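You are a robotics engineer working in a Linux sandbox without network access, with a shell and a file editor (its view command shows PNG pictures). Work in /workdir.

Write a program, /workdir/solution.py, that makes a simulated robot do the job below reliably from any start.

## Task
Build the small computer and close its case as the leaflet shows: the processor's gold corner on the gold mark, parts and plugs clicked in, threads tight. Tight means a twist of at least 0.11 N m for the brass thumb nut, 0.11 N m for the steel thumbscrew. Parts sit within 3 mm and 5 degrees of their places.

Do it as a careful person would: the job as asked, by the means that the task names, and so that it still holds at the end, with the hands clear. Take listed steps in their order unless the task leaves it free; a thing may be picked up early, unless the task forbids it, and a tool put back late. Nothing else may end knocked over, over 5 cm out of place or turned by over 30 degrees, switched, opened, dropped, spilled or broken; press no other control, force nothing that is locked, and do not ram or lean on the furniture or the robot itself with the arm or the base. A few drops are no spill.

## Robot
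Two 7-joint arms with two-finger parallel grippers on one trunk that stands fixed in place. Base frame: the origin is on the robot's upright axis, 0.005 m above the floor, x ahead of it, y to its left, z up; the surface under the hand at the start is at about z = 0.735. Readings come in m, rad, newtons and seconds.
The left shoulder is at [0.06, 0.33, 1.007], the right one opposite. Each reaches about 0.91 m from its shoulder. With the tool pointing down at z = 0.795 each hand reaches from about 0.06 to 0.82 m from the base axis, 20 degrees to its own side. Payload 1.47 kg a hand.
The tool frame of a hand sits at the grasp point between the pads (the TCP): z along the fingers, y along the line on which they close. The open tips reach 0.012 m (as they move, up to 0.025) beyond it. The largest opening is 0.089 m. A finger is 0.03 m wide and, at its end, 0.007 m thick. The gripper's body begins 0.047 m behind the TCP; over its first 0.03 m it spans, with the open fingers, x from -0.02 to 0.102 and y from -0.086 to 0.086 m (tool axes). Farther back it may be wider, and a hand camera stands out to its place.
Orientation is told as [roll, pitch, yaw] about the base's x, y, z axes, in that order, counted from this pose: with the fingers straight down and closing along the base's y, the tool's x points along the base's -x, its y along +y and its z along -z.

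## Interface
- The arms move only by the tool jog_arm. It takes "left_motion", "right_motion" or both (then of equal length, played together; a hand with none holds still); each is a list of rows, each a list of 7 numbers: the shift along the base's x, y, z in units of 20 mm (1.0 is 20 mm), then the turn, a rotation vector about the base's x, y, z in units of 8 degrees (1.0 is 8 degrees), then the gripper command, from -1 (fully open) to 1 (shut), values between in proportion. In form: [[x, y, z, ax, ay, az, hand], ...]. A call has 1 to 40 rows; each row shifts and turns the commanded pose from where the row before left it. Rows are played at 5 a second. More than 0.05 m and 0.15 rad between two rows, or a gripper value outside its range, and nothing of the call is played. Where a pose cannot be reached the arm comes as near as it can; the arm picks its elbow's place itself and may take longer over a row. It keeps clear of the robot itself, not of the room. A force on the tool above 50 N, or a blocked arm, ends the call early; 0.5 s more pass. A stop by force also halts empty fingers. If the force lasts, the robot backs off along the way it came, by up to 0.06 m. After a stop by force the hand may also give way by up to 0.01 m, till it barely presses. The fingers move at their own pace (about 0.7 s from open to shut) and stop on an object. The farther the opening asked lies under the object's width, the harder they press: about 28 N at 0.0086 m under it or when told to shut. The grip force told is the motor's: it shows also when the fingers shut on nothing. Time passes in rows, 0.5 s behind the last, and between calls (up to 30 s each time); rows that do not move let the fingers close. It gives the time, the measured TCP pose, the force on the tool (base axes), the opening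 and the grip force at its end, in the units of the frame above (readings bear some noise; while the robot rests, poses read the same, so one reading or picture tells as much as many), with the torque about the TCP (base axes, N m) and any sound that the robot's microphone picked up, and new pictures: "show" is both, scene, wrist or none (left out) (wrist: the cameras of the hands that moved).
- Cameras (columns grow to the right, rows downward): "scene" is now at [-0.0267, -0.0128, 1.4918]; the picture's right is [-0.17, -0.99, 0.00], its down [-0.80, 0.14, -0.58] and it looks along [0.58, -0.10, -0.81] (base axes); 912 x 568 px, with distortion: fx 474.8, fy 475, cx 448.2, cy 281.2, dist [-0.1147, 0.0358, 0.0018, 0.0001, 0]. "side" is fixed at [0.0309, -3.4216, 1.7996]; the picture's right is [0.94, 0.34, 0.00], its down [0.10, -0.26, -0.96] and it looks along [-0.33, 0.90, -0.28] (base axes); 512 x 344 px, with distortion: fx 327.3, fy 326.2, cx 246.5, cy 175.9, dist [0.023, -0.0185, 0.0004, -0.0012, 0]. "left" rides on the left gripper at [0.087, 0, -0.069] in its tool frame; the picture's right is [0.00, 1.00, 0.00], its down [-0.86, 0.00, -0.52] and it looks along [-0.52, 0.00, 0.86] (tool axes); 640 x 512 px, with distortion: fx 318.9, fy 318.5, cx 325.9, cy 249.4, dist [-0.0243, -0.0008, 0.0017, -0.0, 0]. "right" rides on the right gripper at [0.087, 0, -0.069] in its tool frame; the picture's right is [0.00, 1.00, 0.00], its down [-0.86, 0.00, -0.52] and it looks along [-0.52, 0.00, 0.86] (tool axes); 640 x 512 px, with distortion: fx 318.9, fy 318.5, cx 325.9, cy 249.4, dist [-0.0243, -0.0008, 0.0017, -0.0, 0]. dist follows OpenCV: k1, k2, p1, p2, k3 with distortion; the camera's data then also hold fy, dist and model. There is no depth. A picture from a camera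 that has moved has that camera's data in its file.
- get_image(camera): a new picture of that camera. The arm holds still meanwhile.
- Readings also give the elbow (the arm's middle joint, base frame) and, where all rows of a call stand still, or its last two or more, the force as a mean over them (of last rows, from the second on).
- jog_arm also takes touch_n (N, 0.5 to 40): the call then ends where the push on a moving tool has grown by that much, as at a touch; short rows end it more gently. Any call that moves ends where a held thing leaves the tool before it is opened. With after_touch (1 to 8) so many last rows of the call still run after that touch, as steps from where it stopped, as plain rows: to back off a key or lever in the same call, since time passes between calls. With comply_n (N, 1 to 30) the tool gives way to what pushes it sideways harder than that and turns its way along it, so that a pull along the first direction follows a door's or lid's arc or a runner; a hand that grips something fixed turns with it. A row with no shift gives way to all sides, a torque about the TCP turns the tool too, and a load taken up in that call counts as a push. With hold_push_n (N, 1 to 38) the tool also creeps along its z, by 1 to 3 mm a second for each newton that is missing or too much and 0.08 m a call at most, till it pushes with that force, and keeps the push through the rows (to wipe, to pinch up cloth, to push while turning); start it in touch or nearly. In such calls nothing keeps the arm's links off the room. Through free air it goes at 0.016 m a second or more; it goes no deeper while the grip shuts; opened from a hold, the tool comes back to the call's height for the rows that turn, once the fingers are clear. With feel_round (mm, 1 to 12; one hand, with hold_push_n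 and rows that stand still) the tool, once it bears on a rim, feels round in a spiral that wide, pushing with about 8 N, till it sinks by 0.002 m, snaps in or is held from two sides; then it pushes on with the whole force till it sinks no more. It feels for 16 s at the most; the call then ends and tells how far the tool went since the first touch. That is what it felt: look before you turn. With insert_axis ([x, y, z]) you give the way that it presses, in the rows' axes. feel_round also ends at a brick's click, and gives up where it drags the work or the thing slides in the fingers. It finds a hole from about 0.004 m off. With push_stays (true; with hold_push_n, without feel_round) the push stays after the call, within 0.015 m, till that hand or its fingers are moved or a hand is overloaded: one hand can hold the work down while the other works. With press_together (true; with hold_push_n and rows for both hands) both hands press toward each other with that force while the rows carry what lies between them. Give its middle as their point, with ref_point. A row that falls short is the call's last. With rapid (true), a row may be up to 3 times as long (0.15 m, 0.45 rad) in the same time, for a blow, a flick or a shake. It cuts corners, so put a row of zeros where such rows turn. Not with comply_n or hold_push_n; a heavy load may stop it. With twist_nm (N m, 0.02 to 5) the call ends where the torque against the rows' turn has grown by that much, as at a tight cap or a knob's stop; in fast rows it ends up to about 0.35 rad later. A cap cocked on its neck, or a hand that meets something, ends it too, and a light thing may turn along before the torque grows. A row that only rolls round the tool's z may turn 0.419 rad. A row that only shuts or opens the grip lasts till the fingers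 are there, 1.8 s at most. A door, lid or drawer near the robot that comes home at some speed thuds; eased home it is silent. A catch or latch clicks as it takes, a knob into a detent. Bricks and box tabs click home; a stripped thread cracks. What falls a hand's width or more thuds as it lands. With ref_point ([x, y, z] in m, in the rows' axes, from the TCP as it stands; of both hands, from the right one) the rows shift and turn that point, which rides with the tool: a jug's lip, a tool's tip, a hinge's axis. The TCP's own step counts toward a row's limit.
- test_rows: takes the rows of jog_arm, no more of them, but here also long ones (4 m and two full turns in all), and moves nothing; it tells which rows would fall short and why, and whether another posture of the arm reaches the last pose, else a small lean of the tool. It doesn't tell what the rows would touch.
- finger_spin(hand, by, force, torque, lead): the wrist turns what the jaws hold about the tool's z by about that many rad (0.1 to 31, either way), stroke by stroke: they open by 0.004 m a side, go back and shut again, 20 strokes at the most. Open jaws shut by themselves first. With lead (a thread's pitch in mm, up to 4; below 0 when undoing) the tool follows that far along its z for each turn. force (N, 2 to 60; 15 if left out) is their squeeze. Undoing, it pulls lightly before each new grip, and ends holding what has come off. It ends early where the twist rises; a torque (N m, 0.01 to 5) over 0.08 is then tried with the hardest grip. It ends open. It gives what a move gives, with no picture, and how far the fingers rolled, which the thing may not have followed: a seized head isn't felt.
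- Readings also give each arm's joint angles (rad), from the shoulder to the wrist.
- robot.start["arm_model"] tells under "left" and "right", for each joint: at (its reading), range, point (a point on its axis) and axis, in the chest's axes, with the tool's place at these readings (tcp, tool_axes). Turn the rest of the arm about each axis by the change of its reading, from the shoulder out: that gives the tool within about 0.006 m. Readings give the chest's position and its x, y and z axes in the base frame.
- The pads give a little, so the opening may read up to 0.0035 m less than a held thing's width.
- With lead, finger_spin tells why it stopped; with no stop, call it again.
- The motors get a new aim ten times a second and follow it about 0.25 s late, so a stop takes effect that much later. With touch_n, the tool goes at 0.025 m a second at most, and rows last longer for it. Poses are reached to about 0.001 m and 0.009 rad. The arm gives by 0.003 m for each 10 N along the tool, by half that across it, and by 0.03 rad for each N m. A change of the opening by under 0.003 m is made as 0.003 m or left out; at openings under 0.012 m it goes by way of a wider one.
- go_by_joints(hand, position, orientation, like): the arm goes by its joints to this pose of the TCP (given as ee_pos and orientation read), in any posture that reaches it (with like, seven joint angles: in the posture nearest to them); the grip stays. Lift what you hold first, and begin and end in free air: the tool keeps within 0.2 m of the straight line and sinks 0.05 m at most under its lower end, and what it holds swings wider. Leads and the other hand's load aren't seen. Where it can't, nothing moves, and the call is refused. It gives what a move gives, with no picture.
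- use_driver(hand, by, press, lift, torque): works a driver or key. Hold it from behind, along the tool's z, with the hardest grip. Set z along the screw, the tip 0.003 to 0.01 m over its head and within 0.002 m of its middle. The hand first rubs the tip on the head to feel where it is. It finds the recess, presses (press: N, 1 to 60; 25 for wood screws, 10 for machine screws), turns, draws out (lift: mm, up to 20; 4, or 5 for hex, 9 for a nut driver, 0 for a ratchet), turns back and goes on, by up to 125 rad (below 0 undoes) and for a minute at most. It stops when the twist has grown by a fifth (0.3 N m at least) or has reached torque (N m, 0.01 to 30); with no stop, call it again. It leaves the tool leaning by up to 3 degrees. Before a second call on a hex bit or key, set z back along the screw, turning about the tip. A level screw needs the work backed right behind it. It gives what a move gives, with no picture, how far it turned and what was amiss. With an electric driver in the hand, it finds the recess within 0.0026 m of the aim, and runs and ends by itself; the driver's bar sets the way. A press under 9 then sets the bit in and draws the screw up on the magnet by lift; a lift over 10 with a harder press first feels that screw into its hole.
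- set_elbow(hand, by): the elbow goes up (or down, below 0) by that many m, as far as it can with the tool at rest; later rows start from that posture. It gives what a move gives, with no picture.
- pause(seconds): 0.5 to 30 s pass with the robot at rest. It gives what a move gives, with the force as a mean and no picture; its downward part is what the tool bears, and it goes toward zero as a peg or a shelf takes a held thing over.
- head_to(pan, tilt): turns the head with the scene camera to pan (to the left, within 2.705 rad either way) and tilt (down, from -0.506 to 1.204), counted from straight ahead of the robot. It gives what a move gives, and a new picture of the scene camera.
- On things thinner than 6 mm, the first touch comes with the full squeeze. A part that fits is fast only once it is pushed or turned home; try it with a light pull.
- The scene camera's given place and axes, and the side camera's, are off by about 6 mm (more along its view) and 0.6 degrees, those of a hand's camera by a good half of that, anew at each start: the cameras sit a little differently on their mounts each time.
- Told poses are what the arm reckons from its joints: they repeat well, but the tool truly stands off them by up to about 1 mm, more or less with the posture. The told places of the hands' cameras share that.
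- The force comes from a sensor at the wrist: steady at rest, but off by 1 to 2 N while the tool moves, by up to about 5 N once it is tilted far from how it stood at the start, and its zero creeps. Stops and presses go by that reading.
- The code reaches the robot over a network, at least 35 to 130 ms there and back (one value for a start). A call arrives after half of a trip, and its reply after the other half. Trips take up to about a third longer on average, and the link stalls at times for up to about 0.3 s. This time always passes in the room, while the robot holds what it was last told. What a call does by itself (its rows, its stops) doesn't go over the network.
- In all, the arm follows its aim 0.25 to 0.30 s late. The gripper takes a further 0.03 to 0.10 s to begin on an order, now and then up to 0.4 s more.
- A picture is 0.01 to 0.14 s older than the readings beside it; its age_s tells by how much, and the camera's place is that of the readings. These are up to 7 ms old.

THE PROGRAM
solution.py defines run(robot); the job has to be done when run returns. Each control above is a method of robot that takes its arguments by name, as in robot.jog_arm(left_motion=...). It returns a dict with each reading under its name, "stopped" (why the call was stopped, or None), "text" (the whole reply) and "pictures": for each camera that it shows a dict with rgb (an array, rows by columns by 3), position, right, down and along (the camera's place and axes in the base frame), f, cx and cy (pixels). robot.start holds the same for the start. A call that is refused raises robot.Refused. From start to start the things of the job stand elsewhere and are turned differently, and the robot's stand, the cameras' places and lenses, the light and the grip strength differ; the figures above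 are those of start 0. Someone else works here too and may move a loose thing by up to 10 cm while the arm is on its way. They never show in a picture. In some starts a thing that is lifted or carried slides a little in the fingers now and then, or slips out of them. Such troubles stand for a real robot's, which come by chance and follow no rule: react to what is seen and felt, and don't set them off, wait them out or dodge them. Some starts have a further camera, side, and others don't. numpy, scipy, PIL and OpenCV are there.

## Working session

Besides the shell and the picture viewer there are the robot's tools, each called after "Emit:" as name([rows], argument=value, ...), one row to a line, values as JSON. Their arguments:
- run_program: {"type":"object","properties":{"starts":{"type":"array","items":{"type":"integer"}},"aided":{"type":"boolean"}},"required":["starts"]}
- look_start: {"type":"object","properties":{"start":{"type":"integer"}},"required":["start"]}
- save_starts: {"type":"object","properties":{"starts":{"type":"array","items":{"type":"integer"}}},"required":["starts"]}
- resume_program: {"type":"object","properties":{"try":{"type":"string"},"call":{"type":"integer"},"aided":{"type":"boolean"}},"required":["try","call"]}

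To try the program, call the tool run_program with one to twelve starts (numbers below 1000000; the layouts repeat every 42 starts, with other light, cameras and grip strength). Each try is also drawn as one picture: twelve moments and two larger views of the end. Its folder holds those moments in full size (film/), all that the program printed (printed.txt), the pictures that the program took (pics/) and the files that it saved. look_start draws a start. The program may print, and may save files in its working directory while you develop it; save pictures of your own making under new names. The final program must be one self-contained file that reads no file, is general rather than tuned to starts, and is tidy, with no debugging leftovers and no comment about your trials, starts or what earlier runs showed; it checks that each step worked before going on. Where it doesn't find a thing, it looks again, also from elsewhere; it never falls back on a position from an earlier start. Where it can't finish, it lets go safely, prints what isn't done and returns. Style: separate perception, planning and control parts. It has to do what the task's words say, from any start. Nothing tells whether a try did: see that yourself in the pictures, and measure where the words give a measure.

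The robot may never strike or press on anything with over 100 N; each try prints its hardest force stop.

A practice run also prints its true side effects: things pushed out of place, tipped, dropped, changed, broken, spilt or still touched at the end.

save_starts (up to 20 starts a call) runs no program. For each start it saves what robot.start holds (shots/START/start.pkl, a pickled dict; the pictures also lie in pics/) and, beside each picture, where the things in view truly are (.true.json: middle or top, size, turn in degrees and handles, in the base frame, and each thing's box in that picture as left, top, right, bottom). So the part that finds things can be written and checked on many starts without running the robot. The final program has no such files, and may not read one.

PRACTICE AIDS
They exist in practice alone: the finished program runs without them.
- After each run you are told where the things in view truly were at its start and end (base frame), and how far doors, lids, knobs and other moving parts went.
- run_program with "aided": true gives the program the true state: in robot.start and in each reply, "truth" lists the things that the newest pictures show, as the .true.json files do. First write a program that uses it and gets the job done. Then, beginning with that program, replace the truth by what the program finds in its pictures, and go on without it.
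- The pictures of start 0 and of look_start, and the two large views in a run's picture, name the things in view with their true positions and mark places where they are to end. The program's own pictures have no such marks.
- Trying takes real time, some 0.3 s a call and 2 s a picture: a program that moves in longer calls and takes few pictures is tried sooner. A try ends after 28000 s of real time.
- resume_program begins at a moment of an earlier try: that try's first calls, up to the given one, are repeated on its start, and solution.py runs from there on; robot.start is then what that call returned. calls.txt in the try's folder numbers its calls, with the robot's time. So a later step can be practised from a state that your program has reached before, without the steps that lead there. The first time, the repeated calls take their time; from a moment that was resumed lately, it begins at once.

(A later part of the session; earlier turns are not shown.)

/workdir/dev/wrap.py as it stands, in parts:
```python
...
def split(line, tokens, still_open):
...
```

View /workdir/runs/042_start226/film.png

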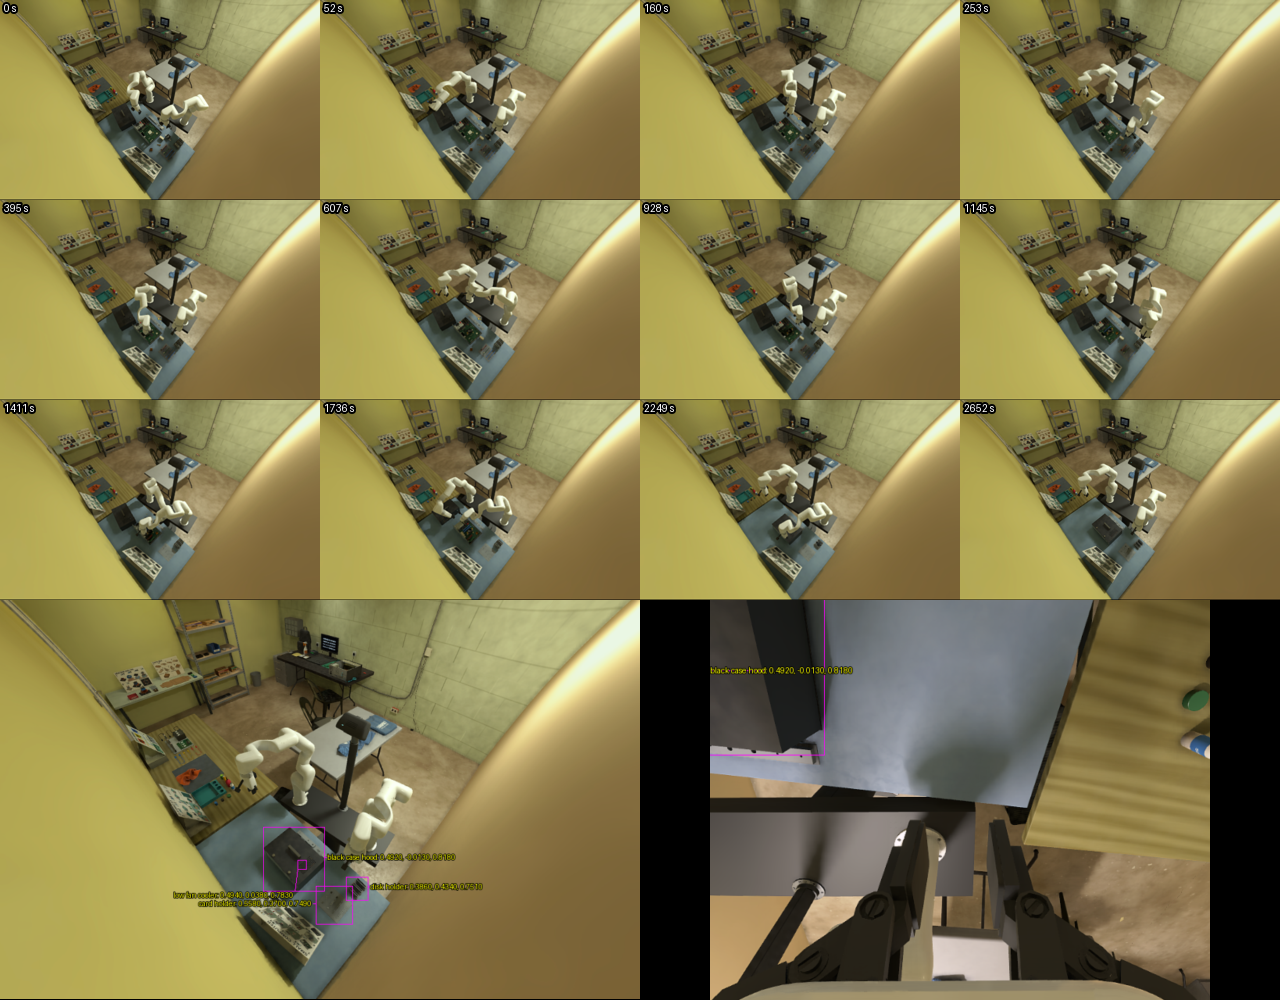

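```bash
cd /workdir; for r in runs/042_start*; do echo "$r calls=$(wc -l < $r/calls.txt) pics=$(ls $r/pics/*.png | wc -l) $(cmp $r/solution.py solution.py && echo samefile)"; done; head -20 runs/042_start226/calls.txt | cut -c1-300; grep -n -i spin runs/042_start226/calls.txt | cut -c1-400; tail -30 runs/042_start226/calls.txt | cut -c1-250
```

```text
runs/042_start210 calls=1381 pics=235 samefile
runs/042_start214 calls=1601 pics=291 samefile
runs/042_start218 calls=1434 pics=242 samefile
runs/042_start222 calls=1473 pics=238 samefile
runs/042_start226 calls=1373 pics=215 samefile
runs/042_start230 calls=1456 pics=231 samefile
runs/042_start234 calls=1406 pics=230 samefile
runs/042_start238 calls=1428 pics=223 samefile
runs/042_start243 calls=1432 pics=218 samefile
runs/042_start247 calls=1528 pics=258 samefile
1 3.3 s go_by_joints
2 4.7 s jog_arm
3 9.4 s go_by_joints
4 9.5 s get_image
5 13.2 s go_by_joints
6 13.4 s get_image
7 16.1 s go_by_joints
8 16.2 s get_image
9 18.3 s go_by_joints
10 18.4 s get_image
11 20.5 s go_by_joints
12 20.6 s get_image
13 23.4 s go_by_joints
14 23.5 s get_image
15 26.3 s go_by_joints
16 28.8 s go_by_joints
17 28.9 s get_image
18 30.7 s go_by_joints
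19 30.9 s get_image
20 33.6 s go_by_joints
1344 2592.6 s jog_arm
1345 2594.1 s jog_arm
1346 2597.8 s jog_arm
1347 2599.1 s jog_arm
1348 2602.5 s jog_arm
1349 2604.0 s jog_arm
1350 2607.6 s jog_arm
1351 2608.7 s jog_arm
1352 2612.1 s jog_arm
1353 2613.2 s jog_arm
1354 2616.9 s jog_arm
1355 2618.1 s jog_arm
1356 2621.6 s jog_arm
1357 2623.1 s jog_arm
1358 2626.9 s jog_arm
1359 2628.0 s jog_arm
1360 2631.4 s jog_arm
1361 2632.9 s jog_arm
1362 2636.6 s jog_arm
1363 2637.6 s jog_arm
1364 2640.1 s jog_arm
1365 2641.2 s jog_arm
1366 2643.4 s jog_arm
1367 2644.5 s jog_arm
1368 2645.5 s jog_arm
1369 2646.5 s jog_arm
1370 2647.4 s jog_arm
1371 2649.2 s jog_arm
1372 2649.4 s get_image
1373 2652.2 s go_by_joints
```

```bash
cd /workdir; python3 - <<'E'
import glob,cv2,os,numpy as np
tiles=[]
for r in sorted(glob.glob('runs/042_start*')):
    fs=sorted(glob.glob(r+'/pics/*.png'),key=lambda f:int(os.path.basename(f).split('_')[0]))
    im=cv2.resize(cv2.imread(fs[-1]),(480,384))
    cv2.putText(im,r[-3:]+' '+os.path.basename(fs[-1]),(5,20),0,0.6,(0,255,255),2); tiles.append(im)
tiles+= [np.zeros_like(tiles[0])]*2
cv2.imwrite('/tmp/ends.png',np.vstack([np.hstack(tiles[i:i+4]) for i in (0,4,8)]))
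for n in (226,234):
    r=f'runs/042_start{n}'
    fs=sorted(glob.glob(r+'/pics/*.png'),key=lambda f:int(os.path.basename(f).split('_')[0]))[-20:]
    t=[]
    for f in fs:
        im=cv2.resize(cv2.imread(f),(400,320)); cv2.putText(im,os.path.basename(f),(5,20),0,0.6,(0,255,255),2); t.append(im)
    cv2.imwrite(f'/tmp/end{n}.png',np.vstack([np.hstack(t[i:i+5]) for i in range(0,20,5)]))
E
grep -n "def tighten" -A60 solution.py | head -120
```

```text
(no output)
```

View /tmp/ends.png

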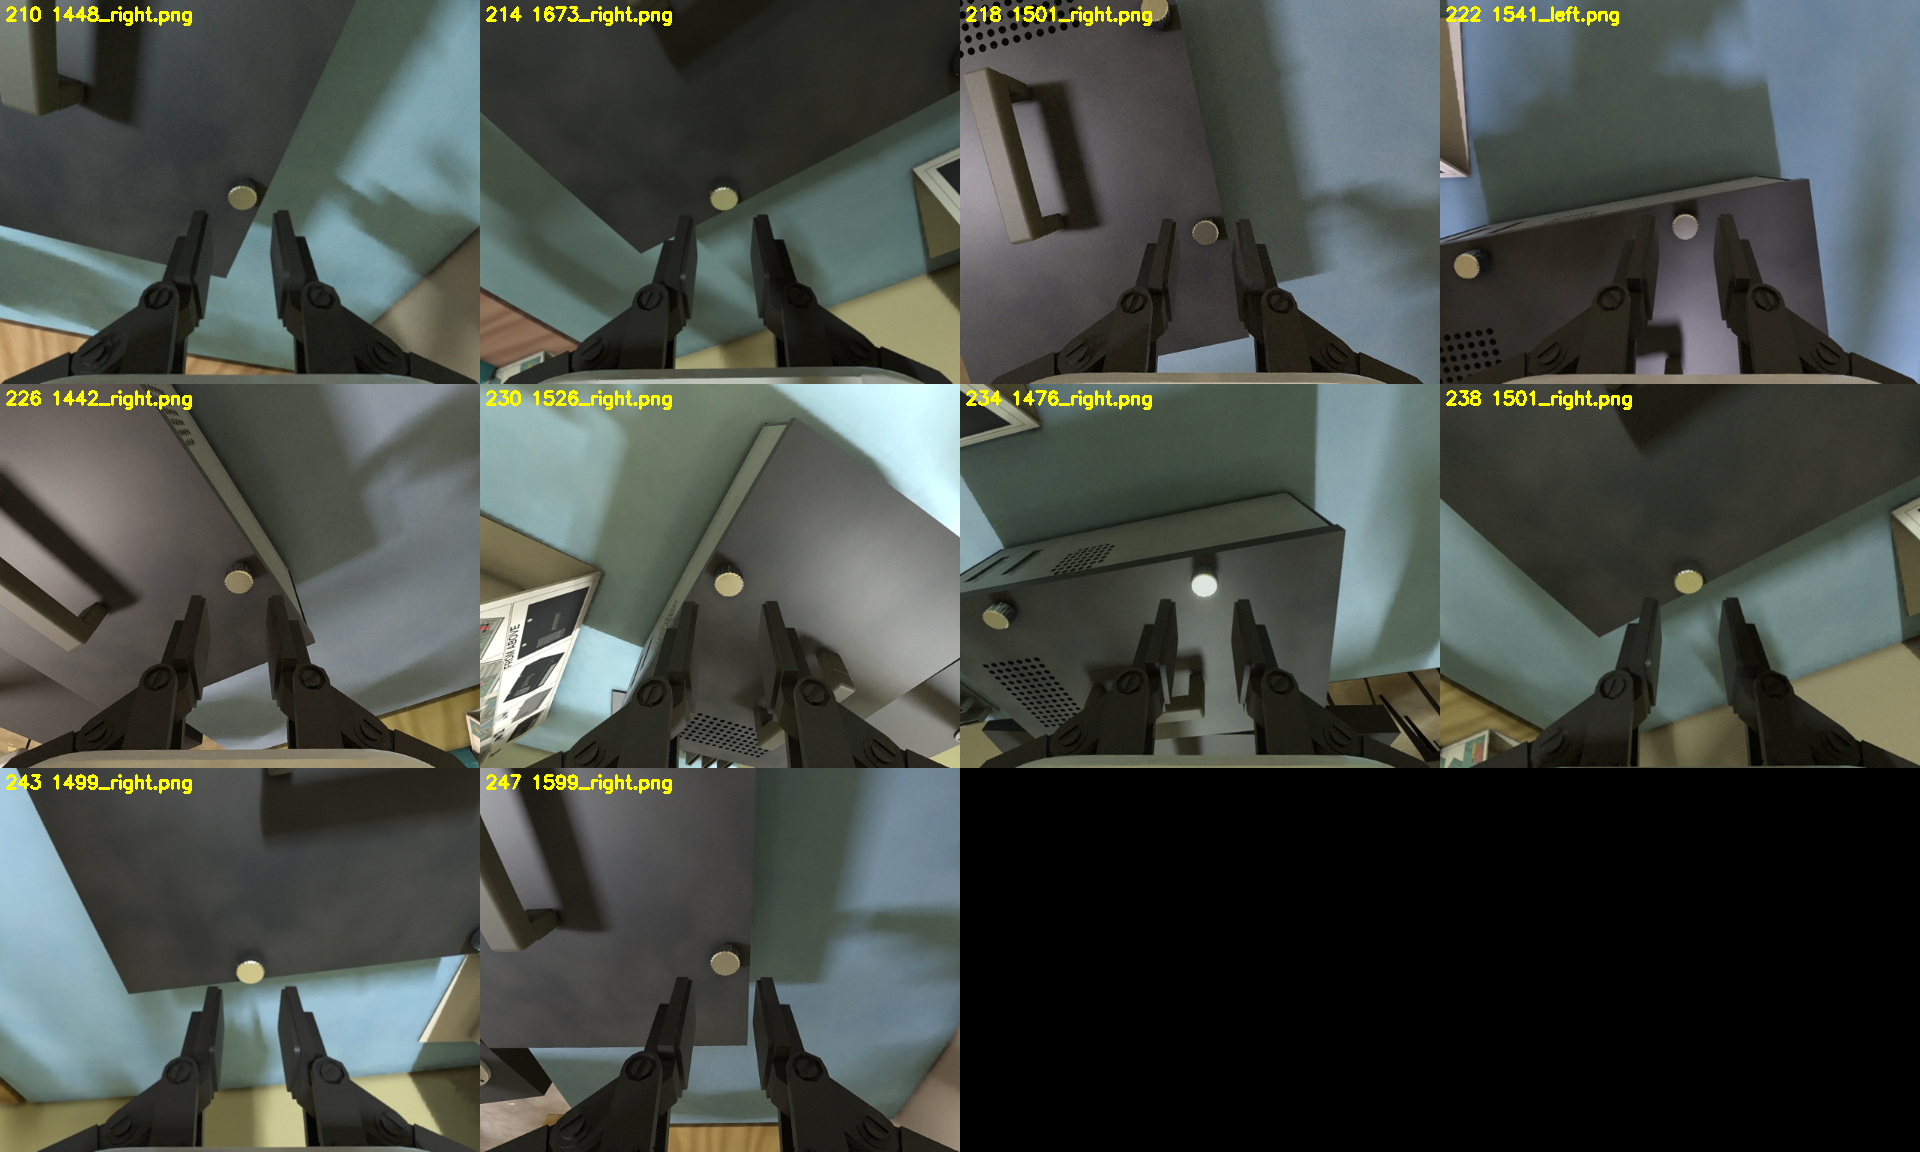

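View /tmp/end226.png

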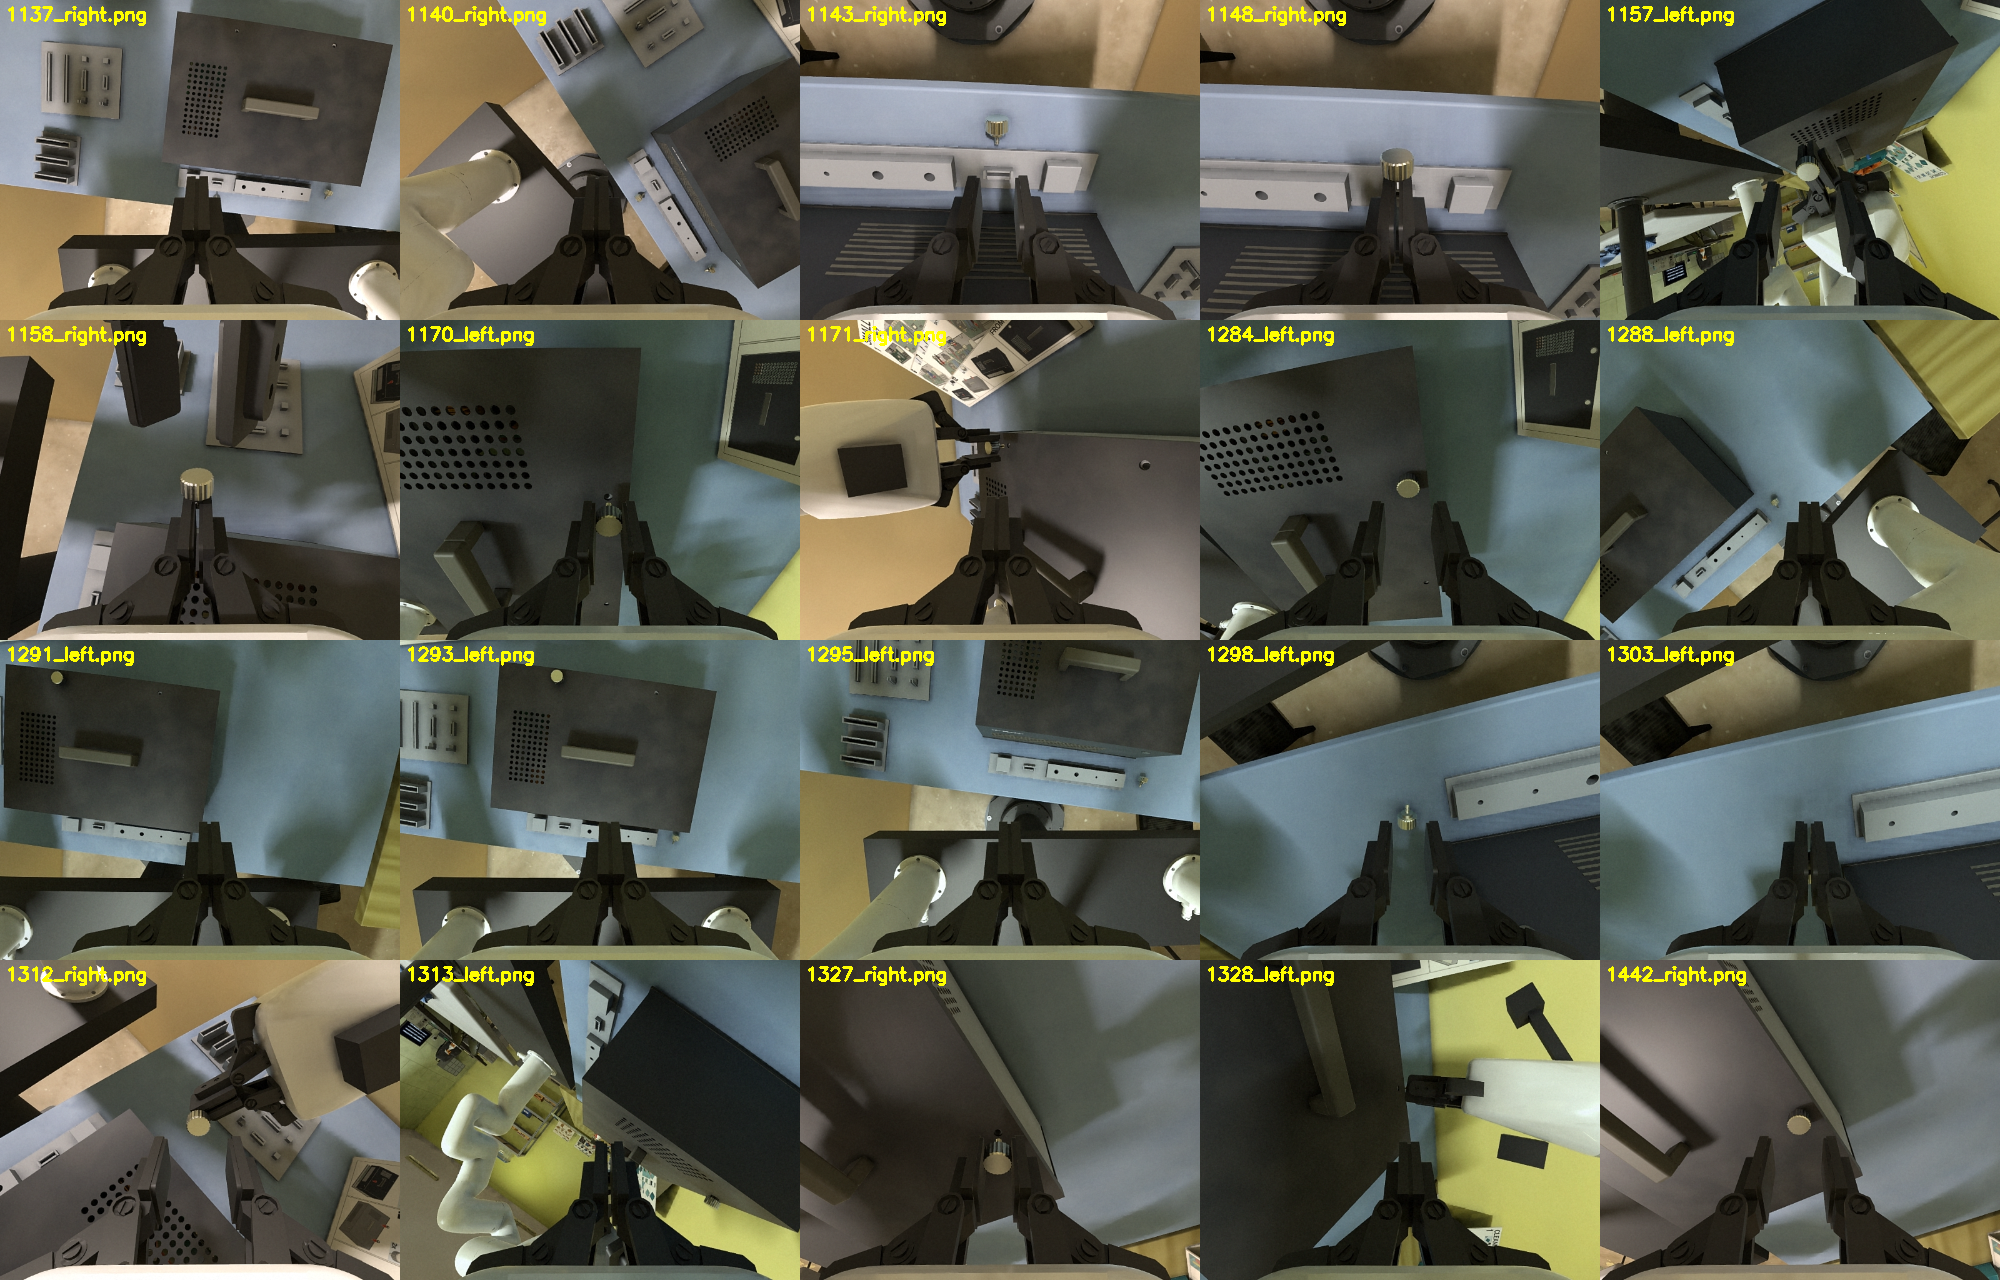

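```bash
cd /workdir; python3 - <<'E'
import glob,cv2,os,numpy as np
for n in (214,247):
    r=f'runs/042_start{n}'
    fs=sorted(glob.glob(r+'/pics/*.png'),key=lambda f:int(os.path.basename(f).split('_')[0]))[24:]
    t=[]
    for f in fs:
        im=cv2.imread(f)[110:430,140:510]; im=cv2.resize(im,(150,130),interpolation=cv2.INTER_AREA)
        im=(255*(im/255.)**0.7).astype(np.uint8)
        b=os.path.basename(f).split('_'); cv2.putText(im,b[0]+b[1][0],(2,11),0,0.38,(0,255,255),1); t.append(im)
    W=13;H=11
    while len(t)%(W*H): t.append(np.zeros_like(t[0]))
    for k in range(len(t)//(W*H)):
        s=t[k*W*H:(k+1)*W*H]
        cv2.imwrite(f'/tmp/all{n}_{k}.png',np.vstack([np.hstack(s[i:i+W]) for i in range(0,W*H,W)])); print(n,k)
E
```

```text
214 0
214 1
247 0
247 1
```

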